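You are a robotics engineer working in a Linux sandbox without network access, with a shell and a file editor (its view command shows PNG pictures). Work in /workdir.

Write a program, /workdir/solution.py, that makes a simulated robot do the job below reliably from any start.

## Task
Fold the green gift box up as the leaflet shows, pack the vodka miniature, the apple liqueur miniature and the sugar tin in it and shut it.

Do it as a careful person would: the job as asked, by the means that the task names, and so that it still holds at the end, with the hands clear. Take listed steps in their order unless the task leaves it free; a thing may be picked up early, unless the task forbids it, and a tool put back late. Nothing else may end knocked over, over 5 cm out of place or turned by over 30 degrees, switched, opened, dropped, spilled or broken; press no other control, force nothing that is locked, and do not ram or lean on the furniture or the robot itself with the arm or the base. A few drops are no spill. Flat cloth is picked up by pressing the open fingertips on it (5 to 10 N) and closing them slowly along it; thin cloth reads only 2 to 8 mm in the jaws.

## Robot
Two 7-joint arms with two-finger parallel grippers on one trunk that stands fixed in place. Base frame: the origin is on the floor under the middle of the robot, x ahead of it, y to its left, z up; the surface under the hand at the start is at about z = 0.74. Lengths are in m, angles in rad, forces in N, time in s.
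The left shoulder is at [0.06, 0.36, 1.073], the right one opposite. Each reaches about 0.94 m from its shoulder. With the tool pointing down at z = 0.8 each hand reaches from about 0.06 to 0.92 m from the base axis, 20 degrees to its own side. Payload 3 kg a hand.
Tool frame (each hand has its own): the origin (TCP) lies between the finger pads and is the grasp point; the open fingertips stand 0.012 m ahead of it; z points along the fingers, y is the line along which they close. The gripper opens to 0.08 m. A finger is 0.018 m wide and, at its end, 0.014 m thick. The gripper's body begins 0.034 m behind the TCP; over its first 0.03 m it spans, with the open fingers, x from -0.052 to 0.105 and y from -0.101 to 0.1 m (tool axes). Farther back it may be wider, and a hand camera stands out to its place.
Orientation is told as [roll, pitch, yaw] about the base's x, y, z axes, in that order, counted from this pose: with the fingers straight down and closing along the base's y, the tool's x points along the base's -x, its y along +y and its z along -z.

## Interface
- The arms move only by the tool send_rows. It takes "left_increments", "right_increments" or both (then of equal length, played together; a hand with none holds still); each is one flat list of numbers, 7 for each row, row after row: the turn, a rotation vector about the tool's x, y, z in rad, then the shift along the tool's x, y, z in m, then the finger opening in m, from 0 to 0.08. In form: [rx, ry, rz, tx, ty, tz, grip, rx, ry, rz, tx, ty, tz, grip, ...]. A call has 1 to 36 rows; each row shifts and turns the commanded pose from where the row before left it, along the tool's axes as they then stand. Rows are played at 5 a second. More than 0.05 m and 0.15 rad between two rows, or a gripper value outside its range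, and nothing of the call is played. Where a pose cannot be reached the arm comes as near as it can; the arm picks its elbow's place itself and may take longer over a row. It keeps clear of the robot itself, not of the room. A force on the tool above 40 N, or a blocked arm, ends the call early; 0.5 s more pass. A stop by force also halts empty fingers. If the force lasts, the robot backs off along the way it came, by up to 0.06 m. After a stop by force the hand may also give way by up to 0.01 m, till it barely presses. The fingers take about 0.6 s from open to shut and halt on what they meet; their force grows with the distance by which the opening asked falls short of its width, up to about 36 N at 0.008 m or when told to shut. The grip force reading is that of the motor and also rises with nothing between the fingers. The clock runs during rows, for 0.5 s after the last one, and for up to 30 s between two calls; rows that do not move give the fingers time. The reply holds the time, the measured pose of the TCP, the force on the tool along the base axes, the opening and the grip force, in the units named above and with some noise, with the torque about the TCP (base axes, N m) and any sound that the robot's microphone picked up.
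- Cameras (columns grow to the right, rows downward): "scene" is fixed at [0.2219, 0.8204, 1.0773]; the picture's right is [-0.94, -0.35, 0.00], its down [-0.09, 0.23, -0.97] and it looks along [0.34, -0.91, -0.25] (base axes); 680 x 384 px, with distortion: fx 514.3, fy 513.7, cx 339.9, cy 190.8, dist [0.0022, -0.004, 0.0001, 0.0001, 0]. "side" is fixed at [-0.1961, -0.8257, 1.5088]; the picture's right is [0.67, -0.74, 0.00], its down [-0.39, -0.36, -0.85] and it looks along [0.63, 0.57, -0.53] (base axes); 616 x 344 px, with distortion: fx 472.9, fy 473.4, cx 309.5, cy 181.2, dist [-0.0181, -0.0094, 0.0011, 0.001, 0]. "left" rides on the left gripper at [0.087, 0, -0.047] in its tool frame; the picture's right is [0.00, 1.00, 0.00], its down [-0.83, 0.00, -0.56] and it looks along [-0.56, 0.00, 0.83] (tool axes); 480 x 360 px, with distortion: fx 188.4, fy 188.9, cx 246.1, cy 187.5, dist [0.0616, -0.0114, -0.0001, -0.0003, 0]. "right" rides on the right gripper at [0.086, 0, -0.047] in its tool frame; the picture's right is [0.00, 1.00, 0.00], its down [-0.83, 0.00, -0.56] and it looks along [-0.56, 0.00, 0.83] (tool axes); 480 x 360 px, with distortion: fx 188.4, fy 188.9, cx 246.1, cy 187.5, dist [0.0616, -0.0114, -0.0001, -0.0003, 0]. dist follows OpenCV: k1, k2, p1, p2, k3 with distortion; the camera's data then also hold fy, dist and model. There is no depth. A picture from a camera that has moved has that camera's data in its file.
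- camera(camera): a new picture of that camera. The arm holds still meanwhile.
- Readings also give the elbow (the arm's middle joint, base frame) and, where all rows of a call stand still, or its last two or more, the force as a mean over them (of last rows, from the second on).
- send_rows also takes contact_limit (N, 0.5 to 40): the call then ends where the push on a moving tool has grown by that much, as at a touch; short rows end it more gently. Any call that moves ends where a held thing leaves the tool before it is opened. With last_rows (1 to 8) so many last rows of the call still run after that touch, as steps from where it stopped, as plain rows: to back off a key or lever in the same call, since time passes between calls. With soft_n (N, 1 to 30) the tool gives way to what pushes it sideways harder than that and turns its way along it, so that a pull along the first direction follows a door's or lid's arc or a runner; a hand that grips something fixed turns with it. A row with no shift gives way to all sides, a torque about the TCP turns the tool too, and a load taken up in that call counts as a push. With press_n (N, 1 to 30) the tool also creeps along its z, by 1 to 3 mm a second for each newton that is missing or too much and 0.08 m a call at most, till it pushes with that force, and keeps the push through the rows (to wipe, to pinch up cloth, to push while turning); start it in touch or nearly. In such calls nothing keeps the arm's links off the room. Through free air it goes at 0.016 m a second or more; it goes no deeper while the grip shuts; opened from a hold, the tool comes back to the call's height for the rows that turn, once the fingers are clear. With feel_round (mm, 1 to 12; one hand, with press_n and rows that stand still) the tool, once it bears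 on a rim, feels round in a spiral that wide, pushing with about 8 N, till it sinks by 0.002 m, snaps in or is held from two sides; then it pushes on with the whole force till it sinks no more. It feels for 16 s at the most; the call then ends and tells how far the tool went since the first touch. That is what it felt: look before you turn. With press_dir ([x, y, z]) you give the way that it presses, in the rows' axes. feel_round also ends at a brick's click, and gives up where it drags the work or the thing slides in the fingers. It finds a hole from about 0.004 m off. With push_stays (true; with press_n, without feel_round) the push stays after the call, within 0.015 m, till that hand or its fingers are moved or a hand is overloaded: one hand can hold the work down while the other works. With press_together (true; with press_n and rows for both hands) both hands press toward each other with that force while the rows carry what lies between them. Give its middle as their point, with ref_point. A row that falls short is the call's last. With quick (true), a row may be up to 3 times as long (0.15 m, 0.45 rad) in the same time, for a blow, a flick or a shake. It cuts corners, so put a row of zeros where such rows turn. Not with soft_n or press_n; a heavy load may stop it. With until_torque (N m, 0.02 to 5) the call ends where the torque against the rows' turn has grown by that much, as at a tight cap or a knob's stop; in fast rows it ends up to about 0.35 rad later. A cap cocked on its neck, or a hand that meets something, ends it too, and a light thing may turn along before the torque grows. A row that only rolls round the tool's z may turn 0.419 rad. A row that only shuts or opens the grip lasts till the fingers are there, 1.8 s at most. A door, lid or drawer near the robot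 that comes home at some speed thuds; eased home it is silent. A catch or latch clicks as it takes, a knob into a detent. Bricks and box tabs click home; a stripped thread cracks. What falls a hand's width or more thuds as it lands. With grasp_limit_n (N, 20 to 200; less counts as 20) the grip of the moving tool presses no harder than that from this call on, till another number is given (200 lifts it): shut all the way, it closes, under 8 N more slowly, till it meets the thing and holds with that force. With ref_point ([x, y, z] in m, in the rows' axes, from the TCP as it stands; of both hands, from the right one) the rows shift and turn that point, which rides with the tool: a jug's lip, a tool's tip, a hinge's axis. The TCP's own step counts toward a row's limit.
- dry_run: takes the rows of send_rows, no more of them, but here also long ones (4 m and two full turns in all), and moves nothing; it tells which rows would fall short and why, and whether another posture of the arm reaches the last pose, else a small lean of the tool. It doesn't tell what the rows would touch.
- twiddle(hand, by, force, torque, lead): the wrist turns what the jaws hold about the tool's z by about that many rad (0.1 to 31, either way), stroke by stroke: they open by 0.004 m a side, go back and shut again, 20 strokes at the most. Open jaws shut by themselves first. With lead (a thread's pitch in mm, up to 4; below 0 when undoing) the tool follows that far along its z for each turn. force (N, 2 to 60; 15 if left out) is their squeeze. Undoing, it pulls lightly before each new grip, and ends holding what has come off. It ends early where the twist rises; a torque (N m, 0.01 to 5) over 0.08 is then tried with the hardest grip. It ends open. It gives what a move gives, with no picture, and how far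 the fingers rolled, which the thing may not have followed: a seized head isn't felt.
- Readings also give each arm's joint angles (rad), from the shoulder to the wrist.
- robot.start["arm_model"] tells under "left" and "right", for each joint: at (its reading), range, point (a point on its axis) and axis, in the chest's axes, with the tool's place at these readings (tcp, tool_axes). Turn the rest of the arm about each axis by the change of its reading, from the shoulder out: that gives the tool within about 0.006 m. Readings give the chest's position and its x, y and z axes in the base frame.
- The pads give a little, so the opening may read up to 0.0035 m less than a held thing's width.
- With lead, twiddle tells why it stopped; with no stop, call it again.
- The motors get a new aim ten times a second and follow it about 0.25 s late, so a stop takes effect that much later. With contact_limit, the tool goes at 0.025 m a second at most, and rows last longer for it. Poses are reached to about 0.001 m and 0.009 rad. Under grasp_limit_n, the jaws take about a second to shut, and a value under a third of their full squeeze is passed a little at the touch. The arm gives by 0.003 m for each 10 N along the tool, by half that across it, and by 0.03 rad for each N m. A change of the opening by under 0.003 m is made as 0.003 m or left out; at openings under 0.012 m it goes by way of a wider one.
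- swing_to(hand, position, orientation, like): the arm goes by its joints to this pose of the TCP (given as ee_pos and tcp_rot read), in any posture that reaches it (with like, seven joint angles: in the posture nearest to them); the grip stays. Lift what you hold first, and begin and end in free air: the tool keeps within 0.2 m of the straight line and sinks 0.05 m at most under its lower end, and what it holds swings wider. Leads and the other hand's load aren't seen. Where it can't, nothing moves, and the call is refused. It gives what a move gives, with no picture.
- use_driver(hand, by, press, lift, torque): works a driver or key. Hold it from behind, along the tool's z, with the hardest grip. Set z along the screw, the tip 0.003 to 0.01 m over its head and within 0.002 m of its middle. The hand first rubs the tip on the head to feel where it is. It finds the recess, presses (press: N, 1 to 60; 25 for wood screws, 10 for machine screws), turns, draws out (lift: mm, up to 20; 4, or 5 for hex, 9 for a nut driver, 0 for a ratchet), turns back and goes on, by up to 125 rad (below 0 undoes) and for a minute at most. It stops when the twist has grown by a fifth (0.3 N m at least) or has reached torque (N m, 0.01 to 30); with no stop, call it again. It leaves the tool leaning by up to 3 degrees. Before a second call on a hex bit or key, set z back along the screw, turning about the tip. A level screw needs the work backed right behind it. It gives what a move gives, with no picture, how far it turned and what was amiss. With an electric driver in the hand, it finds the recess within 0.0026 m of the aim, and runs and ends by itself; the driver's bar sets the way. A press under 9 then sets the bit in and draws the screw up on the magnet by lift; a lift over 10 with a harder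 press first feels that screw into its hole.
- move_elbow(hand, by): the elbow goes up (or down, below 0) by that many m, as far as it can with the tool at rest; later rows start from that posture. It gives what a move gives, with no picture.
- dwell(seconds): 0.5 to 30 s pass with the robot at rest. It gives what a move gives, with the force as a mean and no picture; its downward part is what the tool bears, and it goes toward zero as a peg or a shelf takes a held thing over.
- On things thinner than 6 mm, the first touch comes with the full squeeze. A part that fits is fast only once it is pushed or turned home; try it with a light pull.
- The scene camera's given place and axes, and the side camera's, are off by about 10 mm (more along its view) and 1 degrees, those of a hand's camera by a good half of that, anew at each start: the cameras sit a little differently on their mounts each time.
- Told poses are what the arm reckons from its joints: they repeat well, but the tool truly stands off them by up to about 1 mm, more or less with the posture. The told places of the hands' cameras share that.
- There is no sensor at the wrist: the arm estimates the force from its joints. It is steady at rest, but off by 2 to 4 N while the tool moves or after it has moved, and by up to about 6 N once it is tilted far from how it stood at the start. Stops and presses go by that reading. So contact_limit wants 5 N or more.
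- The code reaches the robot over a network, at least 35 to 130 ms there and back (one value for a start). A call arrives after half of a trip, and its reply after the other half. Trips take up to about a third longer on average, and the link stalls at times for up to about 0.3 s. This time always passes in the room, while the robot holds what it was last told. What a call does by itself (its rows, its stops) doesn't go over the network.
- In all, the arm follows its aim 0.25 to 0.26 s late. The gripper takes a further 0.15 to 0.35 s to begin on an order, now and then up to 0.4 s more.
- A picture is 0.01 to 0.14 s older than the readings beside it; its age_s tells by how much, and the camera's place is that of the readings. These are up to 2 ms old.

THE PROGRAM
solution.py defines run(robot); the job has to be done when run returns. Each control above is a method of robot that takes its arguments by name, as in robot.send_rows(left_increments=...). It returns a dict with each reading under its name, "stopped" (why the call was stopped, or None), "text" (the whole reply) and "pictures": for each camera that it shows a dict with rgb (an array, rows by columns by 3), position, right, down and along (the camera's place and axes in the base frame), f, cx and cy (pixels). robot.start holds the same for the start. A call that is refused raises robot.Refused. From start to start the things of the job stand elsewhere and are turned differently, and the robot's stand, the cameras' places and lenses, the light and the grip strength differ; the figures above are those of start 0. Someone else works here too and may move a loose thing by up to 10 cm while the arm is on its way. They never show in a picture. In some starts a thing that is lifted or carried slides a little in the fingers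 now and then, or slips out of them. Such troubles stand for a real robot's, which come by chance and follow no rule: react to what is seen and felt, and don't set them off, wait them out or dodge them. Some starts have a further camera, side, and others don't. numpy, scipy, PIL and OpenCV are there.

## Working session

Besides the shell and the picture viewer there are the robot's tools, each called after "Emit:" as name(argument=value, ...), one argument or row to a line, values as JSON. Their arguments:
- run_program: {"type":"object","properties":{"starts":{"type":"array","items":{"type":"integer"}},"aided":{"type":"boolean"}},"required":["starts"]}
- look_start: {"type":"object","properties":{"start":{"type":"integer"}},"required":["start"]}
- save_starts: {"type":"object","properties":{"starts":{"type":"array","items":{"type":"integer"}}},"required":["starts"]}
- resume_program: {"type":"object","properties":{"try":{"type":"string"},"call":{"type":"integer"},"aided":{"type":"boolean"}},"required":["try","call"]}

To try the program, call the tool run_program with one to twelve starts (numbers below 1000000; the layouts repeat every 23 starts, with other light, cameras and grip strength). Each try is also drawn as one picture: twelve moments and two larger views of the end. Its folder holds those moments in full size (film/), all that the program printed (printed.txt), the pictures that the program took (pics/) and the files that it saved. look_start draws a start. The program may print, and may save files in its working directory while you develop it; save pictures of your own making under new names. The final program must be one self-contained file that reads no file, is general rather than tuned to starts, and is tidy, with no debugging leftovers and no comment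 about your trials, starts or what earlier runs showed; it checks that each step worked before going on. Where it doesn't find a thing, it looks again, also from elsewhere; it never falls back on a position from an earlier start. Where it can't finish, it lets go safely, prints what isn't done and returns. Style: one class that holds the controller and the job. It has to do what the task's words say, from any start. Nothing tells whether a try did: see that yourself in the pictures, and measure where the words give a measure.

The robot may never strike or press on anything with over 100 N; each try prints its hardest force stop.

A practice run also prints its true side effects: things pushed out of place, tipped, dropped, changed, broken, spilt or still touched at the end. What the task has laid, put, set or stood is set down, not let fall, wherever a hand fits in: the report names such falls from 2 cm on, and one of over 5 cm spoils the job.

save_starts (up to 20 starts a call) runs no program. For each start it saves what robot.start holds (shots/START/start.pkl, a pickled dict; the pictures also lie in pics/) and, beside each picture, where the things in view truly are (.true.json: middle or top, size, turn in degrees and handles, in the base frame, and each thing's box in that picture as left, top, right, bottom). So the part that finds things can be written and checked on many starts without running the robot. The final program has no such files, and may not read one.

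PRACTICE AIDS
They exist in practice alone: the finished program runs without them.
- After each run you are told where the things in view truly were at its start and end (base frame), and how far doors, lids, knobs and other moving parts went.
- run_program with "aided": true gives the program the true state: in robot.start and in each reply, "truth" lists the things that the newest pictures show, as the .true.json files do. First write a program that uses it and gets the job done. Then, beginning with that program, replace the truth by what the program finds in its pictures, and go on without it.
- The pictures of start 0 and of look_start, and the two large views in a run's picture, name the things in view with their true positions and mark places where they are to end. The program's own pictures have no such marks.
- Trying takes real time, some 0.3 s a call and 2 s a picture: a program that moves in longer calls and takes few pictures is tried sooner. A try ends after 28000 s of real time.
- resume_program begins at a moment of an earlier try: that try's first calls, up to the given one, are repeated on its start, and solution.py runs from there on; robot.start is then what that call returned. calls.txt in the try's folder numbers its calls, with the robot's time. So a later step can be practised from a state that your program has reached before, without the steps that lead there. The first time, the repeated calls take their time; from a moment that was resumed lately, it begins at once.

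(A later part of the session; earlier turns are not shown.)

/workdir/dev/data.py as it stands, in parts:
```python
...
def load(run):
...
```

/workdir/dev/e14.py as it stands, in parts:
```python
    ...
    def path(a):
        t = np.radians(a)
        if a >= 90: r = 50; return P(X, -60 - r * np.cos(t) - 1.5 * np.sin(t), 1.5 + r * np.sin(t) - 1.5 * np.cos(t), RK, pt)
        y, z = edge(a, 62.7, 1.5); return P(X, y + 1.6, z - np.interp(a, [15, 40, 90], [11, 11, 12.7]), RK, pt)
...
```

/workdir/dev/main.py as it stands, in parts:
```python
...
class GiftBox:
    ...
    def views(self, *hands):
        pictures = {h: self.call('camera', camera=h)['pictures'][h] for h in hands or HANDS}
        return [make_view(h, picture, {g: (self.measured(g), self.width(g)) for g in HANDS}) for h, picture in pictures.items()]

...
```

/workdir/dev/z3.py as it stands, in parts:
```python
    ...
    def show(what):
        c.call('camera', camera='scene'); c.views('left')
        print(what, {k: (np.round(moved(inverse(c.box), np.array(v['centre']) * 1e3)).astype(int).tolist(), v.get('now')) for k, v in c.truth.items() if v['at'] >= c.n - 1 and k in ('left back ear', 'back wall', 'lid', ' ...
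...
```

Emit:
run_program(
  starts=[108,110,111,119,122,126,124],
  aided=true,
)

```text
start 108: the program ran to its end; ended at 884 s after 433 calls; force stops 0; side effects: none; picture: runs/075_start108/film.png
truly, at the start (base frame, m): green gift box middle [0.479, 0.112, 0.741], turned -75.0 degrees; vodka miniature middle [0.741, -0.074, 0.75], turned -29.0 degrees; green gift box inside top [0.482, 0.113, 0.743], turned -75.0 degrees; apple liqueur miniature middle [0.506, -0.212, 0.75], turned -107.0 degrees; sugar tin middle [0.622, 0.403, 0.749], turned 28.0 degrees; green gift box right inner wall middle [0.531, -0.085, 0.741], turned to 0.0 degrees (shut 90.0, open 0.0); green gift box left wall top middle [0.435, 0.276, 0.741], turned to 0.0 degrees (shut 90.0, open 0.0); green gift box left inner wall middle [0.426, 0.309, 0.741], turned to 0.0 degrees (shut 90.0, open 0.0); green gift box left outer wall middle [0.444, 0.243, 0.741], turned to 0.0 degrees (shut 90.0, open 0.0); green gift box right wall top middle [0.522, -0.052, 0.741], turned to 0.0 degrees (shut 90.0, open 0.0); green gift box left front ear middle [0.357, 0.212, 0.741], turned to -0.0 degrees (shut 90.0, open 0.0); green gift box left back ear middle [0.535, 0.259, 0.741], turned to 0.0 degrees (shut 90.0, open 0.0); green gift box right outer wall middle [0.513, -0.018, 0.741], turned to 0.0 degrees (shut 90.0, open 0.0); green gift box right front ear middle [0.422, -0.035, 0.741], turned to -0.0 degrees (shut 90.0, open 0.0); green gift box right back ear middle [0.6, 0.012, 0.741], turned to 0.0 degrees (shut 90.0, open 0.0); green gift box left lid wing middle [0.628, 0.271, 0.741], turned to 0.0 degrees (shut 90.0, open 0.0)
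truly, at the end (base frame, m): green gift box middle [0.472, 0.097, 0.741], turned -88.0 degrees; vodka miniature middle [0.471, 0.146, 0.753], turned -88.0 degrees; green gift box inside top [0.476, 0.097, 0.743], turned -88.0 degrees; apple liqueur miniature middle [0.475, 0.048, 0.753], turned -91.0 degrees; sugar tin middle [0.472, 0.095, 0.752], turned 30.0 degrees; green gift box left wall top middle [0.469, 0.197, 0.805], turned to 81.0 degrees (shut 90.0, open 0.0); green gift box left outer wall middle [0.469, 0.201, 0.773], turned to 89.6 degrees (shut 90.0, open 0.0); green gift box left inner wall middle [0.469, 0.194, 0.775], turned to 98.3 degrees (shut 90.0, open 0.0); green gift box left lid wing middle [0.47, 0.189, 0.779], turned to 90.1 degrees (shut 90.0, open 0.0); green gift box left front ear middle [0.435, 0.196, 0.772], turned to 89.5 degrees (shut 90.0, open 0.0); green gift box left back ear middle [0.502, 0.198, 0.771], turned to 89.6 degrees (shut 90.0, open 0.0); green gift box lid middle [0.472, 0.097, 0.802], turned to 91.2 degrees (shut 90.0, open 0.0); green gift box right wall top middle [0.474, -0.003, 0.805], turned to 81.0 degrees (shut 90.0, open 0.0); green gift box tuck flap middle [0.413, 0.096, 0.772], turned to 88.4 degrees (shut 90.0, open 0.0); green gift box front wall middle [0.41, 0.096, 0.773], turned to 89.3 degrees (shut 90.0, open 0.0); green gift box back wall middle [0.533, 0.099, 0.773], turned to 91.1 degrees (shut 90.0, open 0.0)
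truly, parts that move: green gift box right inner wall turns from 90 (shut) to 0 (open) degrees: 0 at the start, -1.1 to 112.2 on the way, 98.3 at the end; green gift box left wall top turns from 90 (shut) to 0 (open) degrees: 0 at the start, -1.6 to 99.1 on the way, 81 at the end; green gift box left inner wall turns from 90 (shut) to 0 (open) degrees: 0 at the start, -1 to 111.5 on the way, 98.3 at the end; green gift box left outer wall turns from 90 (shut) to 0 (open) degrees: 0 at the start, -7.2 to 90.4 on the way, 89.6 at the end; green gift box right wall top turns from 90 (shut) to 0 (open) degrees: 0 at the start, -1.7 to 99.2 on the way, 81 at the end; green gift box left front ear turns from 90 (shut) to 0 (open) degrees: -0 at the start, -27.8 to 145.2 on the way, 89.5 at the end; green gift box left back ear turns from 90 (shut) to 0 (open) degrees: 0 at the start, 0 to 145.9 on the way, 89.6 at the end; green gift box right outer wall turns from 90 (shut) to 0 (open) degrees: 0 at the start, -7.2 to 90.4 on the way, 89.6 at the end
Could not fold the left ears in: stopped in row 10 (right hand): the held thing left the tool; the commanded pose is now the measured one
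  (call 110)
ended at step 12, call 433, t=883.5

start 110: the program ran to its end; ended at 842 s after 412 calls; force stops 0; side effects: none; picture: runs/075_start110/film.png
truly, at the start (base frame, m): green gift box middle [0.527, 0.01, 0.741], turned -107.0 degrees; vodka miniature middle [0.395, -0.251, 0.75], turned 137.0 degrees; green gift box inside top [0.531, 0.009, 0.743], turned -107.0 degrees; apple liqueur miniature middle [0.617, -0.219, 0.75], turned -60.0 degrees; sugar tin middle [0.645, 0.323, 0.749], turned -124.0 degrees; green gift box right back ear middle [0.577, -0.138, 0.741], turned to 0.0 degrees (shut 90.0, open 0.0); green gift box right lid wing middle [0.67, -0.154, 0.741], turned to 0.0 degrees (shut 90.0, open 0.0); green gift box left front ear middle [0.477, 0.159, 0.741], turned to -0.0 degrees (shut 90.0, open 0.0); green gift box right inner wall middle [0.467, -0.185, 0.741], turned to 0.0 degrees (shut 90.0, open 0.0); green gift box left wall top middle [0.577, 0.173, 0.741], turned to 0.0 degrees (shut 90.0, open 0.0); green gift box left inner wall middle [0.587, 0.206, 0.741], turned to 0.0 degrees (shut 90.0, open 0.0); green gift box left outer wall middle [0.567, 0.14, 0.741], turned to 0.0 degrees (shut 90.0, open 0.0); green gift box right wall top middle [0.477, -0.152, 0.741], turned to 0.0 degrees (shut 90.0, open 0.0); green gift box right outer wall middle [0.487, -0.119, 0.741], turned to 0.0 degrees (shut 90.0, open 0.0); green gift box left back ear middle [0.652, 0.105, 0.741], turned to 0.0 degrees (shut 90.0, open 0.0); green gift box front wall middle [0.438, 0.038, 0.741], turned to 0.0 degrees (shut 90.0, open 0.0)
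truly, at the end (base frame, m): green gift box middle [0.512, 0.056, 0.741], turned -89.0 degrees; vodka miniature middle [0.511, 0.105, 0.753], turned 92.0 degrees; green gift box inside top [0.516, 0.056, 0.743], turned -89.0 degrees; apple liqueur miniature middle [0.515, 0.008, 0.753], turned -86.0 degrees; sugar tin middle [0.512, 0.055, 0.752], turned -123.0 degrees; green gift box left wall top middle [0.51, 0.156, 0.805], turned to 80.6 degrees (shut 90.0, open 0.0); green gift box left outer wall middle [0.51, 0.159, 0.773], turned to 89.6 degrees (shut 90.0, open 0.0); green gift box left lid wing middle [0.51, 0.148, 0.779], turned to 89.5 degrees (shut 90.0, open 0.0); green gift box left inner wall middle [0.51, 0.152, 0.775], turned to 98.7 degrees (shut 90.0, open 0.0); green gift box left front ear middle [0.476, 0.155, 0.772], turned to 89.5 degrees (shut 90.0, open 0.0); green gift box left back ear middle [0.543, 0.157, 0.771], turned to 89.6 degrees (shut 90.0, open 0.0); green gift box lid middle [0.513, 0.056, 0.802], turned to 91.1 degrees (shut 90.0, open 0.0); green gift box right wall top middle [0.515, -0.044, 0.805], turned to 80.5 degrees (shut 90.0, open 0.0); green gift box tuck flap middle [0.454, 0.054, 0.772], turned to 88.5 degrees (shut 90.0, open 0.0); green gift box front wall middle [0.45, 0.054, 0.773], turned to 89.2 degrees (shut 90.0, open 0.0); green gift box back wall middle [0.573, 0.057, 0.773], turned to 91.2 degrees (shut 90.0, open 0.0)
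truly, parts that move: green gift box right back ear turns from 90 (shut) to 0 (open) degrees: 0 at the start, 0 to 146.4 on the way, 89.5 at the end; green gift box right lid wing turns from 90 (shut) to 0 (open) degrees: 0 at the start, 0 to 152.1 on the way, 89.8 at the end; green gift box left front ear turns from 90 (shut) to 0 (open) degrees: -0 at the start, -27.9 to 146.5 on the way, 89.5 at the end; green gift box right inner wall turns from 90 (shut) to 0 (open) degrees: 0 at the start, -1.2 to 110.9 on the way, 98.7 at the end; green gift box left wall top turns from 90 (shut) to 0 (open) degrees: 0 at the start, -1.6 to 99.1 on the way, 80.6 at the end; green gift box left inner wall turns from 90 (shut) to 0 (open) degrees: 0 at the start, -1 to 113.3 on the way, 98.7 at the end; green gift box left outer wall turns from 90 (shut) to 0 (open) degrees: 0 at the start, -7 to 90.4 on the way, 89.6 at the end; green gift box right wall top turns from 90 (shut) to 0 (open) degrees: 0 at the start, -1.7 to 99.3 on the way, 80.5 at the end
ended at step 12, call 412, t=842.1

start 111: the program ran to its end; ended at 935 s after 459 calls; force stops 0; side effects: none; picture: runs/075_start111/film.png
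truly, at the start (base frame, m): green gift box middle [0.466, 0.109, 0.741], turned -51.0 degrees; vodka miniature middle [0.515, -0.16, 0.75], turned -29.0 degrees; green gift box inside top [0.469, 0.111, 0.743], turned -51.0 degrees; apple liqueur miniature middle [0.651, -0.108, 0.75], turned 41.0 degrees; sugar tin middle [0.596, 0.414, 0.749], turned -49.0 degrees; green gift box left back ear middle [0.457, 0.265, 0.741], turned to 0.0 degrees (shut 90.0, open 0.0); green gift box left lid wing middle [0.537, 0.315, 0.741], turned to 0.0 degrees (shut 90.0, open 0.0); green gift box left wall top middle [0.359, 0.24, 0.741], turned to 0.0 degrees (shut 90.0, open 0.0); green gift box left outer wall middle [0.381, 0.213, 0.741], turned to 0.0 degrees (shut 90.0, open 0.0); green gift box left inner wall middle [0.337, 0.267, 0.741], turned to 0.0 degrees (shut 90.0, open 0.0); green gift box right inner wall middle [0.594, -0.05, 0.741], turned to 0.0 degrees (shut 90.0, open 0.0); green gift box right wall top middle [0.573, -0.023, 0.741], turned to 0.0 degrees (shut 90.0, open 0.0); green gift box right front ear middle [0.475, -0.048, 0.741], turned to -0.0 degrees (shut 90.0, open 0.0); green gift box right outer wall middle [0.551, 0.004, 0.741], turned to 0.0 degrees (shut 90.0, open 0.0); green gift box back wall middle [0.538, 0.167, 0.741], turned to -0.0 degrees (shut 90.0, open 0.0); green gift box lid middle [0.609, 0.225, 0.741], turned to -0.0 degrees (shut 90.0, open 0.0)
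truly, at the end (base frame, m): green gift box middle [0.46, 0.143, 0.741], turned -92.0 degrees; vodka miniature middle [0.463, 0.193, 0.753], turned -91.0 degrees; green gift box inside top [0.464, 0.143, 0.743], turned -92.0 degrees; apple liqueur miniature middle [0.46, 0.095, 0.753], turned 88.0 degrees; sugar tin middle [0.46, 0.142, 0.752], turned -51.0 degrees; green gift box left wall top middle [0.463, 0.243, 0.805], turned to 80.6 degrees (shut 90.0, open 0.0); green gift box left outer wall middle [0.464, 0.246, 0.773], turned to 89.6 degrees (shut 90.0, open 0.0); green gift box left lid wing middle [0.463, 0.235, 0.779], turned to 89.4 degrees (shut 90.0, open 0.0); green gift box left inner wall middle [0.463, 0.239, 0.775], turned to 98.6 degrees (shut 90.0, open 0.0); green gift box left front ear middle [0.429, 0.244, 0.772], turned to 89.5 degrees (shut 90.0, open 0.0); green gift box left back ear middle [0.497, 0.242, 0.771], turned to 89.6 degrees (shut 90.0, open 0.0); green gift box lid middle [0.461, 0.143, 0.802], turned to 91.1 degrees (shut 90.0, open 0.0); green gift box right wall top middle [0.457, 0.043, 0.805], turned to 80.7 degrees (shut 90.0, open 0.0); green gift box tuck flap middle [0.401, 0.145, 0.772], turned to 88.5 degrees (shut 90.0, open 0.0); green gift box front wall middle [0.398, 0.145, 0.773], turned to 89.2 degrees (shut 90.0, open 0.0); green gift box back wall middle [0.521, 0.141, 0.773], turned to 91.1 degrees (shut 90.0, open 0.0)
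truly, parts that move: green gift box left back ear turns from 90 (shut) to 0 (open) degrees: 0 at the start, 0 to 145.6 on the way, 89.6 at the end; green gift box left lid wing turns from 90 (shut) to 0 (open) degrees: 0 at the start, 0 to 151.3 on the way, 89.4 at the end; green gift box left wall top turns from 90 (shut) to 0 (open) degrees: 0 at the start, -1.6 to 99.2 on the way, 80.6 at the end; green gift box left outer wall turns from 90 (shut) to 0 (open) degrees: 0 at the start, -7 to 90.4 on the way, 89.6 at the end; green gift box left inner wall turns from 90 (shut) to 0 (open) degrees: 0 at the start, -1 to 115.2 on the way, 98.6 at the end; green gift box right inner wall turns from 90 (shut) to 0 (open) degrees: 0 at the start, -1.1 to 113.2 on the way, 98.6 at the end; green gift box right wall top turns from 90 (shut) to 0 (open) degrees: 0 at the start, -1.7 to 98.8 on the way, 80.7 at the end; green gift box right front ear turns from 90 (shut) to 0 (open) degrees: -0 at the start, -27.8 to 146.5 on the way, 89.5 at the end
Could not fold the right ears in: stopped in row 6 (left hand): the held thing left the tool; the commanded pose is now the measured one
  (call 96)
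ended at step 12, call 459, t=934.7

start 119: the program ran to its end; ended at 666 s after 332 calls; force stops 0; side effects: none; picture: runs/075_start119/film.png
truly, at the start (base frame, m): green gift box middle [0.407, 0.105, 0.741], turned -87.0 degrees; vodka miniature middle [0.429, -0.182, 0.75], turned -177.0 degrees; green gift box inside top [0.411, 0.105, 0.743], turned -87.0 degrees; apple liqueur miniature middle [0.607, -0.109, 0.75], turned -50.0 degrees; sugar tin middle [0.519, 0.509, 0.749], turned 130.0 degrees; green gift box left inner wall middle [0.397, 0.309, 0.741], turned to 0.0 degrees (shut 90.0, open 0.0); green gift box left back ear middle [0.492, 0.237, 0.741], turned to 0.0 degrees (shut 90.0, open 0.0); green gift box left wall top middle [0.399, 0.274, 0.741], turned to 0.0 degrees (shut 90.0, open 0.0); green gift box left lid wing middle [0.586, 0.23, 0.741], turned to 0.0 degrees (shut 90.0, open 0.0); green gift box left outer wall middle [0.4, 0.24, 0.741], turned to 0.0 degrees (shut 90.0, open 0.0); green gift box right lid wing middle [0.598, -0.001, 0.741], turned to 0.0 degrees (shut 90.0, open 0.0); green gift box right back ear middle [0.505, -0.018, 0.741], turned to 0.0 degrees (shut 90.0, open 0.0); green gift box right inner wall middle [0.418, -0.099, 0.741], turned to 0.0 degrees (shut 90.0, open 0.0); gift box leaflet middle [0.864, 0.286, 0.873], turned -75.0 degrees; green gift box right wall top middle [0.416, -0.065, 0.741], turned to 0.0 degrees (shut 90.0, open 0.0); green gift box left front ear middle [0.309, 0.227, 0.741], turned to -0.0 degrees (shut 90.0, open 0.0)
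truly, at the end (base frame, m): green gift box middle [0.464, 0.141, 0.741], turned -87.0 degrees; vodka miniature middle [0.461, 0.189, 0.753], turned 94.0 degrees; green gift box inside top [0.468, 0.141, 0.743], turned -87.0 degrees; apple liqueur miniature middle [0.478, 0.093, 0.753], turned -92.0 degrees; sugar tin middle [0.519, 0.509, 0.749], turned 130.0 degrees; green gift box tuck flap middle [0.525, 0.144, 0.946], turned to -42.0 degrees (shut 90.0, open 0.0); green gift box lid middle [0.517, 0.143, 0.864], turned to 7.5 degrees (shut 90.0, open 0.0); green gift box right lid wing middle [0.523, 0.028, 0.865], turned to 0.2 degrees (shut 90.0, open 0.0); green gift box left lid wing middle [0.511, 0.258, 0.865], turned to 0.2 degrees (shut 90.0, open 0.0); green gift box right wall top middle [0.469, 0.041, 0.805], turned to 80.9 degrees (shut 90.0, open 0.0); green gift box back wall middle [0.525, 0.144, 0.773], turned to 90.3 degrees (shut 90.0, open 0.0); green gift box right inner wall middle [0.469, 0.044, 0.775], turned to 98.3 degrees (shut 90.0, open 0.0); green gift box right back ear middle [0.503, 0.042, 0.772], turned to 89.6 degrees (shut 90.0, open 0.0); green gift box right outer wall middle [0.469, 0.037, 0.773], turned to 89.6 degrees (shut 90.0, open 0.0); green gift box left wall top middle [0.459, 0.241, 0.805], turned to 82.2 degrees (shut 90.0, open 0.0); green gift box right front ear middle [0.435, 0.039, 0.772], turned to 89.6 degrees (shut 90.0, open 0.0)
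truly, parts that move: green gift box left inner wall turns from 90 (shut) to 0 (open) degrees: 0 at the start, -1 to 113.6 on the way, 97.1 at the end; green gift box left back ear turns from 90 (shut) to 0 (open) degrees: 0 at the start, 0 to 147.3 on the way, 89.6 at the end; green gift box left wall top turns from 90 (shut) to 0 (open) degrees: 0 at the start, -1.6 to 99.3 on the way, 82.2 at the end; green gift box left lid wing turns from 90 (shut) to 0 (open) degrees: 0 at the start, 0 to 0.2 on the way, 0.2 at the end; green gift box left outer wall turns from 90 (shut) to 0 (open) degrees: 0 at the start, -7 to 90.4 on the way, 89.6 at the end; green gift box right lid wing turns from 90 (shut) to 0 (open) degrees: 0 at the start, 0 to 0.2 on the way, 0.2 at the end; green gift box right back ear turns from 90 (shut) to 0 (open) degrees: 0 at the start, 0 to 146.5 on the way, 89.6 at the end; green gift box right inner wall turns from 90 (shut) to 0 (open) degrees: 0 at the start, -1 to 115 on the way, 98.3 at the end
Could not pack the apple liqueur miniature: the apple liqueur miniature is not seen in the box
  (call 271)
Could not pack the apple liqueur miniature: the apple liqueur miniature is no longer where it was
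  (call 283)
Could not pack the apple liqueur miniature: the apple liqueur miniature is no longer where it was
  (call 295)
Could not pack the apple liqueur miniature: the apple liqueur miniature is no longer where it was
  (call 307)
Could not pack the apple liqueur miniature: the apple liqueur miniature is no longer where it was
  (call 319)
Could not pack the apple liqueur miniature: the apple liqueur miniature is no longer where it was
  (call 331)
GAVE UP pack the apple liqueur miniature
ended at step 8, call 332, t=665.6

start 122: the program ran to its end; ended at 868 s after 413 calls; force stops 0; side effects: none; picture: runs/075_start122/film.png
truly, at the start (base frame, m): green gift box middle [0.503, 0.147, 0.741], turned -110.0 degrees; vodka miniature middle [0.533, -0.244, 0.75], turned 97.0 degrees; green gift box inside top [0.507, 0.146, 0.743], turned -110.0 degrees; apple liqueur miniature middle [0.635, -0.139, 0.75], turned -30.0 degrees; sugar tin middle [0.699, 0.362, 0.749], turned -25.0 degrees; green gift box left inner wall middle [0.572, 0.34, 0.741], turned to 0.0 degrees (shut 90.0, open 0.0); green gift box right lid wing middle [0.639, -0.024, 0.741], turned to 0.0 degrees (shut 90.0, open 0.0); green gift box left wall top middle [0.56, 0.307, 0.741], turned to 0.0 degrees (shut 90.0, open 0.0); green gift box right back ear middle [0.546, -0.004, 0.741], turned to 0.0 degrees (shut 90.0, open 0.0); green gift box left outer wall middle [0.549, 0.274, 0.741], turned to 0.0 degrees (shut 90.0, open 0.0); green gift box left front ear middle [0.46, 0.298, 0.741], turned to -0.0 degrees (shut 90.0, open 0.0); green gift box right inner wall middle [0.434, -0.045, 0.741], turned to 0.0 degrees (shut 90.0, open 0.0); green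 gift box right wall top middle [0.446, -0.013, 0.741], turned to 0.0 degrees (shut 90.0, open 0.0); green gift box left back ear middle [0.632, 0.236, 0.741], turned to 0.0 degrees (shut 90.0, open 0.0); green gift box right outer wall middle [0.458, 0.02, 0.741], turned to 0.0 degrees (shut 90.0, open 0.0); green gift box lid middle [0.677, 0.085, 0.741], turned to -0.0 degrees (shut 90.0, open 0.0)
truly, at the end (base frame, m): green gift box middle [0.479, 0.093, 0.741], turned -93.0 degrees; vodka miniature middle [0.483, 0.143, 0.753], turned 88.0 degrees; green gift box inside top [0.483, 0.093, 0.743], turned -93.0 degrees; apple liqueur miniature middle [0.478, 0.044, 0.753], turned -94.0 degrees; sugar tin middle [0.478, 0.092, 0.752], turned -28.0 degrees; green gift box left wall top middle [0.485, 0.193, 0.805], turned to 81.0 degrees (shut 90.0, open 0.0); green gift box left outer wall middle [0.485, 0.197, 0.773], turned to 89.6 degrees (shut 90.0, open 0.0); green gift box left lid wing middle [0.484, 0.186, 0.779], turned to 89.1 degrees (shut 90.0, open 0.0); green gift box left inner wall middle [0.484, 0.19, 0.775], turned to 98.3 degrees (shut 90.0, open 0.0); green gift box left front ear middle [0.45, 0.195, 0.772], turned to 89.5 degrees (shut 90.0, open 0.0); green gift box left back ear middle [0.518, 0.191, 0.771], turned to 89.6 degrees (shut 90.0, open 0.0); green gift box lid middle [0.479, 0.093, 0.802], turned to 91.0 degrees (shut 90.0, open 0.0); green gift box right wall top middle [0.473, -0.007, 0.805], turned to 81.4 degrees (shut 90.0, open 0.0); green gift box tuck flap middle [0.42, 0.097, 0.772], turned to 88.6 degrees (shut 90.0, open 0.0); green gift box front wall middle [0.417, 0.097, 0.773], turned to 89.2 degrees (shut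 90.0, open 0.0); green gift box back wall middle [0.54, 0.09, 0.773], turned to 91.2 degrees (shut 90.0, open 0.0)
truly, parts that move: green gift box left inner wall turns from 90 (shut) to 0 (open) degrees: 0 at the start, -1.1 to 114.7 on the way, 98.3 at the end; green gift box right lid wing turns from 90 (shut) to 0 (open) degrees: 0 at the start, 0 to 151.7 on the way, 89.6 at the end; green gift box left wall top turns from 90 (shut) to 0 (open) degrees: 0 at the start, -1.7 to 99.1 on the way, 81 at the end; green gift box right back ear turns from 90 (shut) to 0 (open) degrees: 0 at the start, 0 to 144.9 on the way, 89.6 at the end; green gift box left outer wall turns from 90 (shut) to 0 (open) degrees: 0 at the start, -7.5 to 90.4 on the way, 89.6 at the end; green gift box left front ear turns from 90 (shut) to 0 (open) degrees: -0 at the start, -27.8 to 146.5 on the way, 89.5 at the end; green gift box right inner wall turns from 90 (shut) to 0 (open) degrees: 0 at the start, -1 to 113.7 on the way, 97.9 at the end; green gift box right wall top turns from 90 (shut) to 0 (open) degrees: 0 at the start, -1.5 to 98.7 on the way, 81.4 at the end
ended at step 12, call 413, t=868.2

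start 126: the program ran to its end; ended at 912 s after 420 calls; force stops 0; side effects: none; picture: runs/075_start126/film.png
truly, at the start (base frame, m): green gift box middle [0.403, 0.173, 0.741], turned -111.0 degrees; vodka miniature middle [0.317, -0.129, 0.75], turned -10.0 degrees; green gift box inside top [0.406, 0.172, 0.743], turned -111.0 degrees; apple liqueur miniature middle [0.438, -0.104, 0.75], turned -62.0 degrees; sugar tin middle [0.524, 0.457, 0.749], turned 175.0 degrees; green gift box left wall top middle [0.464, 0.332, 0.741], turned to 0.0 degrees (shut 90.0, open 0.0); green gift box left inner wall middle [0.476, 0.364, 0.741], turned to 0.0 degrees (shut 90.0, open 0.0); green gift box left outer wall middle [0.451, 0.299, 0.741], turned to 0.0 degrees (shut 90.0, open 0.0); green gift box left back ear middle [0.534, 0.259, 0.741], turned to 0.0 degrees (shut 90.0, open 0.0); green gift box left front ear middle [0.363, 0.325, 0.741], turned to -0.0 degrees (shut 90.0, open 0.0); green gift box right lid wing middle [0.534, -0.001, 0.741], turned to 0.0 degrees (shut 90.0, open 0.0); green gift box left lid wing middle [0.617, 0.214, 0.741], turned to 0.0 degrees (shut 90.0, open 0.0); green gift box back wall middle [0.489, 0.14, 0.741], turned to -0.0 degrees (shut 90.0, open 0.0); green gift box lid middle [0.575, 0.107, 0.741], turned to -0.0 degrees (shut 90.0, open 0.0); green gift box tuck flap middle [0.656, 0.075, 0.741], turned to -0.0 degrees (shut 90.0, open 0.0); green gift box right back ear middle [0.442, 0.021, 0.741], turned to 0.0 degrees (shut 90.0, open 0.0)
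truly, at the end (base frame, m): green gift box middle [0.407, 0.206, 0.741], turned -92.0 degrees; vodka miniature middle [0.411, 0.256, 0.753], turned -93.0 degrees; green gift box inside top [0.411, 0.206, 0.743], turned -92.0 degrees; apple liqueur miniature middle [0.405, 0.157, 0.753], turned -93.0 degrees; sugar tin middle [0.406, 0.205, 0.752], turned 173.0 degrees; green gift box left wall top middle [0.411, 0.306, 0.805], turned to 80.3 degrees (shut 90.0, open 0.0); green gift box left outer wall middle [0.411, 0.309, 0.773], turned to 89.6 degrees (shut 90.0, open 0.0); green gift box left inner wall middle [0.411, 0.302, 0.775], turned to 98.9 degrees (shut 90.0, open 0.0); green gift box left lid wing middle [0.411, 0.298, 0.779], turned to 90.0 degrees (shut 90.0, open 0.0); green gift box left front ear middle [0.377, 0.307, 0.772], turned to 89.6 degrees (shut 90.0, open 0.0); green gift box left back ear middle [0.444, 0.305, 0.771], turned to 89.6 degrees (shut 90.0, open 0.0); green gift box lid middle [0.408, 0.206, 0.802], turned to 91.1 degrees (shut 90.0, open 0.0); green gift box right wall top middle [0.403, 0.106, 0.805], turned to 80.7 degrees (shut 90.0, open 0.0); green gift box tuck flap middle [0.348, 0.208, 0.772], turned to 88.5 degrees (shut 90.0, open 0.0); green gift box front wall middle [0.345, 0.208, 0.773], turned to 89.2 degrees (shut 90.0, open 0.0); green gift box back wall middle [0.468, 0.204, 0.773], turned to 91.2 degrees (shut 90.0, open 0.0)
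truly, parts that move: green gift box left wall top turns from 90 (shut) to 0 (open) degrees: 0 at the start, -1.6 to 99.3 on the way, 80.3 at the end; green gift box left inner wall turns from 90 (shut) to 0 (open) degrees: 0 at the start, -1 to 118.2 on the way, 98.9 at the end; green gift box left outer wall turns from 90 (shut) to 0 (open) degrees: 0 at the start, -7.4 to 90.4 on the way, 89.6 at the end; green gift box left back ear turns from 90 (shut) to 0 (open) degrees: 0 at the start, 0 to 146.5 on the way, 89.6 at the end; green gift box left front ear turns from 90 (shut) to 0 (open) degrees: -0 at the start, -30.8 to 146.6 on the way, 89.6 at the end; green gift box right lid wing turns from 90 (shut) to 0 (open) degrees: 0 at the start, 0 to 154.5 on the way, 91.1 at the end; green gift box left lid wing turns from 90 (shut) to 0 (open) degrees: 0 at the start, 0 to 152.1 on the way, 90 at the end; green gift box back wall turns from 90 (shut) to 0 (open) degrees: -0 at the start, -0 to 91.2 on the way, 91.2 at the end
ended at step 12, call 420, t=911.6

start 124: the program ran to its end; ended at 851 s after 413 calls; force stops 0; side effects: none; picture: runs/075_start124/film.png
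truly, at the start (base frame, m): green gift box middle [0.415, 0.116, 0.741], turned -86.0 degrees; vodka miniature middle [0.359, -0.191, 0.75], turned 85.0 degrees; green gift box inside top [0.419, 0.116, 0.743], turned -86.0 degrees; apple liqueur miniature middle [0.572, -0.144, 0.75], turned 51.0 degrees; sugar tin middle [0.734, 0.337, 0.749], turned 168.0 degrees; green gift box left back ear middle [0.498, 0.249, 0.741], turned to 0.0 degrees (shut 90.0, open 0.0); green gift box left outer wall middle [0.406, 0.25, 0.741], turned to 0.0 degrees (shut 90.0, open 0.0); green gift box left wall top middle [0.403, 0.285, 0.741], turned to 0.0 degrees (shut 90.0, open 0.0); green gift box left inner wall middle [0.401, 0.319, 0.741], turned to 0.0 degrees (shut 90.0, open 0.0); green gift box back wall middle [0.508, 0.122, 0.741], turned to -0.0 degrees (shut 90.0, open 0.0); green gift box left lid wing middle [0.592, 0.244, 0.741], turned to 0.0 degrees (shut 90.0, open 0.0); green gift box right lid wing middle [0.609, 0.014, 0.741], turned to 0.0 degrees (shut 90.0, open 0.0); green gift box right back ear middle [0.516, -0.005, 0.741], turned to 0.0 degrees (shut 90.0, open 0.0); green gift box left front ear middle [0.315, 0.236, 0.741], turned to -0.0 degrees (shut 90.0, open 0.0); green gift box lid middle [0.599, 0.129, 0.741], turned to -0.0 degrees (shut 90.0, open 0.0); green gift box right inner wall middle [0.43, -0.088, 0.741], turned to 0.0 degrees (shut 90.0, open 0.0)
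truly, at the end (base frame, m): green gift box middle [0.457, 0.102, 0.741], turned -93.0 degrees; vodka miniature middle [0.46, 0.151, 0.753], turned 87.0 degrees; green gift box inside top [0.461, 0.102, 0.743], turned -93.0 degrees; apple liqueur miniature middle [0.455, 0.053, 0.753], turned 89.0 degrees; sugar tin middle [0.458, 0.101, 0.752], turned 165.0 degrees; green gift box left wall top middle [0.463, 0.202, 0.805], turned to 81.0 degrees (shut 90.0, open 0.0); green gift box left outer wall middle [0.463, 0.206, 0.773], turned to 89.6 degrees (shut 90.0, open 0.0); green gift box left inner wall middle [0.462, 0.199, 0.775], turned to 98.3 degrees (shut 90.0, open 0.0); green gift box left lid wing middle [0.462, 0.194, 0.779], turned to 90.3 degrees (shut 90.0, open 0.0); green gift box left front ear middle [0.428, 0.204, 0.772], turned to 89.5 degrees (shut 90.0, open 0.0); green gift box left back ear middle [0.496, 0.2, 0.771], turned to 89.6 degrees (shut 90.0, open 0.0); green gift box lid middle [0.457, 0.102, 0.802], turned to 91.1 degrees (shut 90.0, open 0.0); green gift box right wall top middle [0.451, 0.002, 0.805], turned to 84.2 degrees (shut 90.0, open 0.0); green gift box tuck flap middle [0.398, 0.106, 0.772], turned to 88.5 degrees (shut 90.0, open 0.0); green gift box front wall middle [0.395, 0.106, 0.773], turned to 89.2 degrees (shut 90.0, open 0.0); green gift box back wall middle [0.518, 0.099, 0.773], turned to 91.1 degrees (shut 90.0, open 0.0)
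truly, parts that move: green gift box left back ear turns from 90 (shut) to 0 (open) degrees: 0 at the start, 0 to 146.8 on the way, 89.6 at the end; green gift box left outer wall turns from 90 (shut) to 0 (open) degrees: 0 at the start, -8.1 to 90.4 on the way, 89.6 at the end; green gift box left wall top turns from 90 (shut) to 0 (open) degrees: 0 at the start, -1.7 to 99.2 on the way, 81 at the end; green gift box left inner wall turns from 90 (shut) to 0 (open) degrees: 0 at the start, -1.1 to 118.3 on the way, 98.3 at the end; green gift box back wall turns from 90 (shut) to 0 (open) degrees: -0 at the start, -0.1 to 91.2 on the way, 91.1 at the end; green gift box left lid wing turns from 90 (shut) to 0 (open) degrees: 0 at the start, 0 to 152.7 on the way, 90.3 at the end; green gift box right lid wing turns from 90 (shut) to 0 (open) degrees: 0 at the start, 0 to 151.2 on the way, 89.3 at the end; green gift box right back ear turns from 90 (shut) to 0 (open) degrees: 0 at the start, 0 to 145.9 on the way, 89.5 at the end
ended at step 12, call 413, t=850.6
```

```bash
cd /workdir && awk '{n=substr($1,2)+0} n>=246 && n<=296' runs/075_start119/log.txt | cut -c1-230; ls runs/075_start119/pics | sed -n 1,200p | tr '\n' ' ' | tail -c 900
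```

```text
#246 overview/fly/swing l [-88 -36 380] w=79.4 F=[-1  2 -1] r [371 -30 380] w=79.4 F=[0 1 0] 
#248 SPOT apple (array([ 606.4, -106.9]), -49) (array([ 607., -109.,  750.]), -50.0, 0)
#250 LOOK pack/look 0.75 0.1s d=[-0.2  0.1 -0.3]
#251 pick/fly/swing l [-421   34  330] w=79.4 F=[0 1 1] r [372 -32 380] w=79.4 F=[-1  1 -1] 
#252 pick/fly/swing l [-421   34  330] w=79.4 F=[0 1 2] r [250 147 330] w=79.4 F=[-1  0  0] 
#253 pack/pick l [-421   34  330] w=79.4 F=[0 0 2] r [251 147 198] w=79.4 F=[-1  1  1] 
#254 SPOT apple (array([ 608.6, -107.4]), -50) (array([ 607., -109.,  750.]), -50.0, 0)
#255 pack/pick l [-421   34  330] w=79.4 F=[0 0 1] r [251 150  88] w=79.4 F=[0 1 1] 
#256 SPOT apple (array([ 595.3, -120. ]), 130) (array([ 607., -109.,  750.]), -50.0, 0)
#257 pack/pick l [-421   34  330] w=79.4 F=[0 0 1] r [256 145  63] w=79.4 F=[-1  0  0] 
#258 SPOT apple (array([ 595.7, -119.7]), 127) (array([ 607., -109.,  750.]), -50.0, 0)
#259 pack/pick l [-421   34  330] w=79.4 F=[ 1 -1  0] r [256 146  18] w=63.7 F=[-1  0  1] 
#260 pack/pick/pinch l [-421   34  330] w=79.4 F=[1 0 0] r [256 146  18] w=41.6 F=[-1  0  2] 
#261 pack/pick l [-421   34  330] w=79.4 F=[1 0 0] r [256 146  53] w=41.6 F=[-1  1  0] 
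#262 pack l [-421   34  330] w=79.4 F=[0 1 0] r [138 -15 108] w=41.6 F=[0 1 0] 
#264 LOOK pack/look 0.90 0.1s d=[ 0.7 -0.   0.3]
#265 HELD [ 6. -0. 18.] [12.9 -0.  20.3] [-3.5  0.  -0. ] (array([-9.3,  0.4,  7.5]), 11)
#266 pack/set_down l [-420   36  330] w=79.4 F=[-1  0  1] r [46 16 55] w=41.6 F=[0 1 0] 
#267 pack/set_down l [-420   36  330] w=79.4 F=[-1  0  1] r [46 16 30] w=41.3 F=[1 0 4] 
#268 pack/set_down/let_go l [-420   36  330] w=79.4 F=[-1  0  1] r [46 16 29] w=50.4 F=[0 0 1] 
#269 pack/set_down l [-420   36  330] w=79.4 F=[-1  1  1] r [ 40  16 129] w=50.4 F=[0 1 0] 
#270 pack l [-421   36  330] w=79.4 F=[-1  0  0] r [ 50 -15 150] w=80.1 F=[-2  0  1] 
#271 SPOT apple (array([501.3,  92.8]), 88) (array([484.,  93., 753.]), -90.0, 0)
#272 back_off/back_off l [-420   36  330] w=79.4 F=[-1 -1  0] r [ 50 -15 210] w=80.1 F=[ 0  1 -1] 
#273 seek/overview/fly l [-420   36  330] w=79.4 F=[-1  0  0] r [ 50 -15 330] w=80.1 F=[ 0  1 -1] 
#274 overview/fly/swing l [-420   36  330] w=79.4 F=[-1  0  0] r [373 -36 380] w=80.1 F=[0 1 0] 
#275 overview/fly/swing l [-88 -41 380] w=79.4 F=[0 0 1] r [373 -35 380] w=80.1 F=[0 1 0] 
#277 SPOT apple (array([525.8,  99.2]), 116) (array([484.,  93., 753.]), -90.0, 0)
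#279 LOOK pack/look 0.82 0.1s d=[ 0.7  0.4 -0. ]
#280 pick/fly/swing l [-417   62  330] w=79.4 F=[1 0 0] r [365 -78 380] w=80.1 F=[0 1 0] 
#281 pick/fly/swing l [-417   62  330] w=79.4 F=[1 2 0] r [ 42  58 330] w=80.1 F=[1 0 1] 
#282 pack/put_aside/pick l [-416   62  330] w=79.4 F=[1 2 1] r [ 43  58 206] w=80.1 F=[0 1 2] 
#283 SPOT apple (array([494.4,  83.2]), 11) (array([484.,  93., 753.]), -90.0, 0)
#284 back_off/back_off l [-416   62  330] w=79.4 F=[0 2 0] r [ 38  34 260] w=80.1 F=[-1  0 -1] 
#285 seek/overview/fly l [-416   62  330] w=79.4 F=[0 1 1] r [ 38  34 330] w=80.1 F=[-1  0  1] 
#286 overview/fly/swing l [-416   62  330] w=79.4 F=[0 0 0] r [365 -78 380] w=80.1 F=[-1  1  0] 
#287 overview/fly/swing l [-93 -42 380] w=79.4 F=[-1  1 -1] r [365 -78 380] w=80.1 F=[0 1 0] 
#289 SPOT apple (array([523.4,  95.8]), 100) (array([483.,  92., 753.]), -91.0, 0)
#291 LOOK pack/look 0.82 0.1s d=[0.7 1.3 0.2]
#292 pick/fly/swing l [-417   61  330] w=79.4 F=[0 1 0] r [365 -75 380] w=80.1 F=[-1  0  0] 
#293 pick/fly/swing l [-417   61  330] w=79.4 F=[1 1 0] r [ 47  57 330] w=80.1 F=[ 0  1 -1] 
#294 pack/put_aside/pick l [-417   61  330] w=79.4 F=[1 1 1] r [ 48  59 207] w=80.1 F=[1 2 5] 
#295 SPOT apple (array([463.6,  76. ]), 32) (array([483.,  95., 753.]), -91.0, 0)
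#296 back_off/back_off l [-417   61  330] w=79.4 F=[0 0 1] r [ 59  80 260] w=80.1 F=[-1  1  0] 
t.json 265_right.png 267_right.json 267_right.png 269_right.json 269_right.png 274_left.json 274_left.png 275_right.json 275_right.png 276_right.json 276_right.png 283_right.json 283_right.png 287_left.json 287_left.png 288_right.json 288_right.png 289_left.json 289_left.png 290_right.json 290_right.png 294_right.json 294_right.png 296_right.json 296_right.png 298_right.json 298_right.png 304_left.json 304_left.png 305_right.json 305_right.png 306_right.json 306_right.png 312_right.json 312_right.png 318_left.json 318_left.png 319_right.json 319_right.png 320_left.json 320_left.png 321_right.json 321_right.png 325_right.json 325_right.png 330_left.json 330_left.png 331_right.json 331_right.png 332_left.json 332_left.png 333_right.json 333_right.png 337_right.json 337_right.png 343_left.json 343_left.png 344_right.json 344_right.png 345_left.json 345_left.png 346_right.json 346_right.png 
```

```bash
cd /workdir && cat dev/gifteval.py; cat dev/data.py; cat > dev/show.py <<'E'
import sys,pickle,numpy as np,cv2
run=sys.argv[1]; want=[int(a) for a in sys.argv[2:]]; f=open(f'/workdir/runs/{run}/views.pkl','rb'); ims=[]
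while True:
    try: v=pickle.load(f)
    except EOFError: break
    if v['n'] in want: print(v.keys()); break
E
python3 dev/show.py 075_start119 254
```

```text
"""python3 dev/gifteval.py 'run glob' ... : single-view gift fits against the truth (views of pick/seek/pack/put_aside, and in_hand)"""
import sys, time; sys.path.insert(0,'/workdir/dev')
from data import *
from crops import gift_pose
from multiprocessing import Pool
cv2.setNumThreads(1)
def one(run):
    fs=sorted(glob.glob(f'/workdir/runs/{run}/**/after_*.pkl',recursive=True))
    if not fs: return []
    st=pickle.load(open(fs[0],'rb')); out=[]; seen=set()
    for o in load(run):
        for name,g in GIFTS.items():
            if not (name in o['tag'] or ('lay' in o['tag'] and 'sugar' in name and ('pick' in o['by'] or 'aside' in o['by']))) or 'look' in o['by']: continue
            t=o['truth'].get(name)
            if not t or t['at']!=o['n'] or o['camera'] not in HANDS: continue
            v=view(o); H=v['hands'][o['camera']][0]
            if 'in_hand' in o['by']:
                true=moved(inverse(H),np.array(t['centre'])*1e3)
                held=min((inverse(G) for G in g.form.grips),key=lambda h: abs(wrap(yaw_of(H@h)-t['yaw'])))
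                if 'aside' in o['by'] and g.slots[0]: continue
                T=fit_gift(g,[v],o['shape'],st['whites'],lambda x,z,p: H@pose((x,0,z),ry(p))@held,[(0,0,0)],(2,2,4))
                out.append((run,o['n'],name[:5],'held',99 if T is None else np.linalg.norm(moved(inverse(H)@T,(0,0,10))-true),0)); continue
            G=gift_pose(o,name)
            if G is None: continue
            e=eye_of(v,o['shape']); d=np.linalg.norm(e[:3,3]-G[:3,3]); key=(name,tuple((H[:3,3]/15).round()),tuple((G[:2,3]/10).round()))
            if d>560 or key in seen or not in_frame(v,project(v,e,moved(G,g.form.solid))).all() or behind_hands(v,e,G[None,:3,3])[0]: continue
            seen.add(key); T=find_gift(g,[v],o['shape'],st['table'],st['whites'],3 if G[2,3]>741.5 else 0)
            kind='far' if d>330 else 'box' if G[2,3]>741.5 else 'near'
            out.append((run,o['n'],name[:5],kind)+((99,0) if T is None else (np.linalg.norm((T-G)[:2,3]),abs(wrap(yaw_of(T)-yaw_of(G))) if g.slots[0] else 0)))
    return out
if __name__=='__main__':
    runs=[d.split('/')[-1] for a in sys.argv[1:] for d in sorted(glob.glob('/workdir/runs/'+a))]; t0=time.time()
    R=sum(Pool(2).map(one,runs,1),[])
    for kind in ('far','near','box','held'):
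        print(kind,end=': ')
        for nm in ('vodka','apple','sugar'):
            A=np.array([r[4:] for r in R if r[3]==kind and r[2]==nm]).reshape(-1,2); ok=A[:,0]<12
            if ok.any(): print(nm,len(A),'bad',(~ok).sum(),'mean',A[ok].mean(0).round(1),'max',A[ok].max(0).round(1),end=' | ')
        print()
    print([(r[0][:3]+r[0][9:],r[1],r[2],r[3],round(r[4]),round(r[5])) for r in R if r[4]>=(12 if r[3]=='far' else 5) or r[5]>10],round(time.time()-t0))
import sys, glob, json, pickle, cv2, numpy as np
sys.path.insert(0, '/workdir/dev')
from vis import *
def mine(k):
    for a, b in (('front wall', 'front'), ('back wall', 'back'), ('tuck flap', 'tuck'), ('outer wall', 'wall'), ('wall top', 'top'), ('inner wall', 'inner'), ('lid wing', 'wing')): k = k.replace(a, b)
    return k
def true_box(t):
    b = t['green gift box']; c = np.array(b['centre']); yaw = b['yaw']; num = []
    for k, off in (('tuck flap', 90), ('lid', 90), ('back wall', 90), ('left inner wall', 180), ('right inner wall', 0), ('left wall top', 180), ('right wall top', 0), ('left outer wall', 180), ('right outer wall', 0), ('front wall', -90)):
        if k in t and 'pivot' in t[k] and t[k].get('at') == b.get('at'):
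            v = np.array(t[k]['pivot']) - c
            d = (np.degrees(np.arctan2(v[1], v[0])) - off - yaw + 180) % 360 - 180
            if abs(d) < 1 and np.linalg.norm(v) > 0.1: num.append(d)
    if num: yaw += np.mean(num)
    return pose([c[0] * 1e3, c[1] * 1e3, TABLE], rz(yaw))
def picture(f):
    p = {k: np.array(v) if isinstance(v, list) else v for k, v in json.load(open(f[:-4] + '.json')).items()}
    p['rgb'] = cv2.imread(f)[..., ::-1].copy(); return p
def load(run):
    d = glob.glob(f'/workdir/runs/{run}')[0]; out = []
    with open(glob.glob(d + '/**/views.pkl', recursive=True)[0], 'rb') as f:
        while True:
            try: out.append(pickle.load(f))
            except EOFError: break
    fs = [f for f in sorted(glob.glob(d + '/pics/*.png'), key=lambda f: int(f.split('/')[-1].split('_')[0])) if '/000_' not in f][-len(out):]
    for o, f in zip(out, fs):
        assert o['camera'] in f.split('/')[-1]
        o['file'] = f
        if 'green gift box' in o['truth']: o['true'] = true_box(o['truth']); o['folds'] = {mine(k): v['now'] for k, v in o['truth'].items() if 'now' in v}
    return out
def hands_of(st):
    return {h: (pose(np.array(st[h + '_ee_pos']) * 1e3, Rotation.from_euler('xyz', st[h + '_tcp_rot']).as_matrix() @ DOWN), st[h + '_grip_width'] * 1e3) for h in HANDS}
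def view(o): return make_view(o['camera'], picture(o['file']), hands_of(o['state']))
def shape_of(o):
    T = o['true']; return dict(o['folds'], x=T[0, 3], y=T[1, 3], yaw=np.degrees(np.arctan2(T[1, 0], T[0, 0])))
def draw(v, shape, z=2):
    im = cv2.resize(np.clip(v['rgb'][..., ::-1], 0, 255).astype('u1'), None, fx=z, fy=z, interpolation=cv2.INTER_CUBIC)
    panel, local, pixel, normal, backed, size = edges_in(v, shape)
    if not len(panel): return im
    off, clear = find_edges(v, pixel, normal, backed, 2)
    for p, n, b, o, c in zip(pixel, normal, backed, off, clear):
        q = (p + .5) * z - .5; good = c > .3 and abs(o) < 1.5
        cv2.line(im, tuple((q * 16).astype(int)), tuple(((q + 3 * n) * 16).astype(int)), ((0, 255, 255) if not b else (255, 255, 0)) if good else ((0, 0, 255) if not b else (255, 0, 255)), 1, cv2.LINE_AA, 4)
    return im
import os
RUN58 = (26, 43, 42, 11, 5, 46, 39, 44)
ITEMS = {'vodka': 'vodka miniature', 'apple': 'apple liqueur miniature', 'tin': 'sugar tin'}
def mounts(run):
    f = f'/tmp/mounts_{run}.pkl'
    if os.path.exists(f): return pickle.load(open(f, 'rb'))
    O = load(run); V = [view(o) for o in O if o['tag'] in ('over', 'cal')]
    s = search_box(V[:2], {})
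    doubt = dict(x=30, y=30, yaw=5, **{k: (6 if i < 3 else 0.7) for h in HANDS for i, k in enumerate(MOUNTS[h])})
    s, share, sd = fit(V, s, doubt, (16, 12, 8, 5, 3, 2, 2))
    t = shape_of(O[4]); print(run, round(share, 2), [round(float(wrap(s[k] - t[k])), 2) for k in PLACE], [np.round([s[k] for k in MOUNTS[h]], 1) for h in HANDS])
    pickle.dump(s, open(f, 'wb')); return s
dict_keys(['n', 'camera', 'state', 'truth', 'tag', 'shape', 'loose', 'changed', 'by'])
```

```bash
cd /workdir && cat dev/crops.py; cat > dev/show.py <<'E'
"""python3 dev/show.py RUN n... -> v/m.png (plain pictures)"""
import sys; sys.path.insert(0,'/workdir/dev')
from data import *
want=[int(a) for a in sys.argv[2:]]; ims=[cv2.imread(o['file']) for o in load(sys.argv[1]) if o['n'] in want]
while len(ims)%3: ims.append(ims[0]*0)
cv2.imwrite('/workdir/v/m.png',np.vstack([np.hstack(ims[i:i+3]) for i in range(0,len(ims),3)]))
E
python3 dev/show.py 075_start119 254 256 258 265 271 277
```

```text
import sys; sys.path.insert(0,'/workdir/dev')
from data import *
from tools import mont
def gift_pose(o,name):
    t=o['truth'].get(name)
    if not t or t['at']<o['n']-2 or t['tilt']>2: return None
    c=np.array(t['centre'])*1e3
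    return pose((c[0],c[1],c[2]-10),rz(t['yaw']))
if __name__=='__main__':
    ims=[]
    for run,name,ns in [('069_start10','vodka miniature',(263,264,270)),('069_start21','vodka miniature',(238,244,246,256,261,288)),('069_start21','apple liqueur miniature',(293,299,301,313,339))]+[(r,nm,None) for r in ('069_start0','069_start3') for nm in ('vodka miniature','apple liqueur miniature')]:
        O=load(run)
        if ns is None: ns=[o['n'] for o in O if name in o['tag'] and o['camera']=='right' and ('pick' in o['by'] or 'seek' in o['by'])][:3]
        for o in O:
            if o['n'] in ns:
                T=gift_pose(o,name)
                if T is None: continue
                v=view(o); e=eye_of(v,o['shape']); P=project(v,e,moved(T,BOTTLE.solid)); c=(P.min(0)+P.max(0))/2; r=np.ptp(P,axis=0).max()*0.7; z=150/r
                M=np.array([[z,0,150-z*c[0]],[0,z,150-z*c[1]]]); im=cv2.warpAffine(np.uint8(v['rgb'][...,::-1]),M,(300,300),flags=cv2.INTER_CUBIC)
                for pts in (cv2.convexHull(np.float32(project(v,e,moved(T,BOTTLE.body))))[:,0],project(v,e,moved(T,BOTTLE.label))): cv2.polylines(im,[np.int32((pts-c)*z+150)],True,(0,0,255),1)
                cv2.putText(im,f"{run[9:]}:{o['n']}",(4,16),0,0.5,(0,0,0)); ims.append(im)
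    mont(ims[:24],'/workdir/v/m.png',6,260)
```

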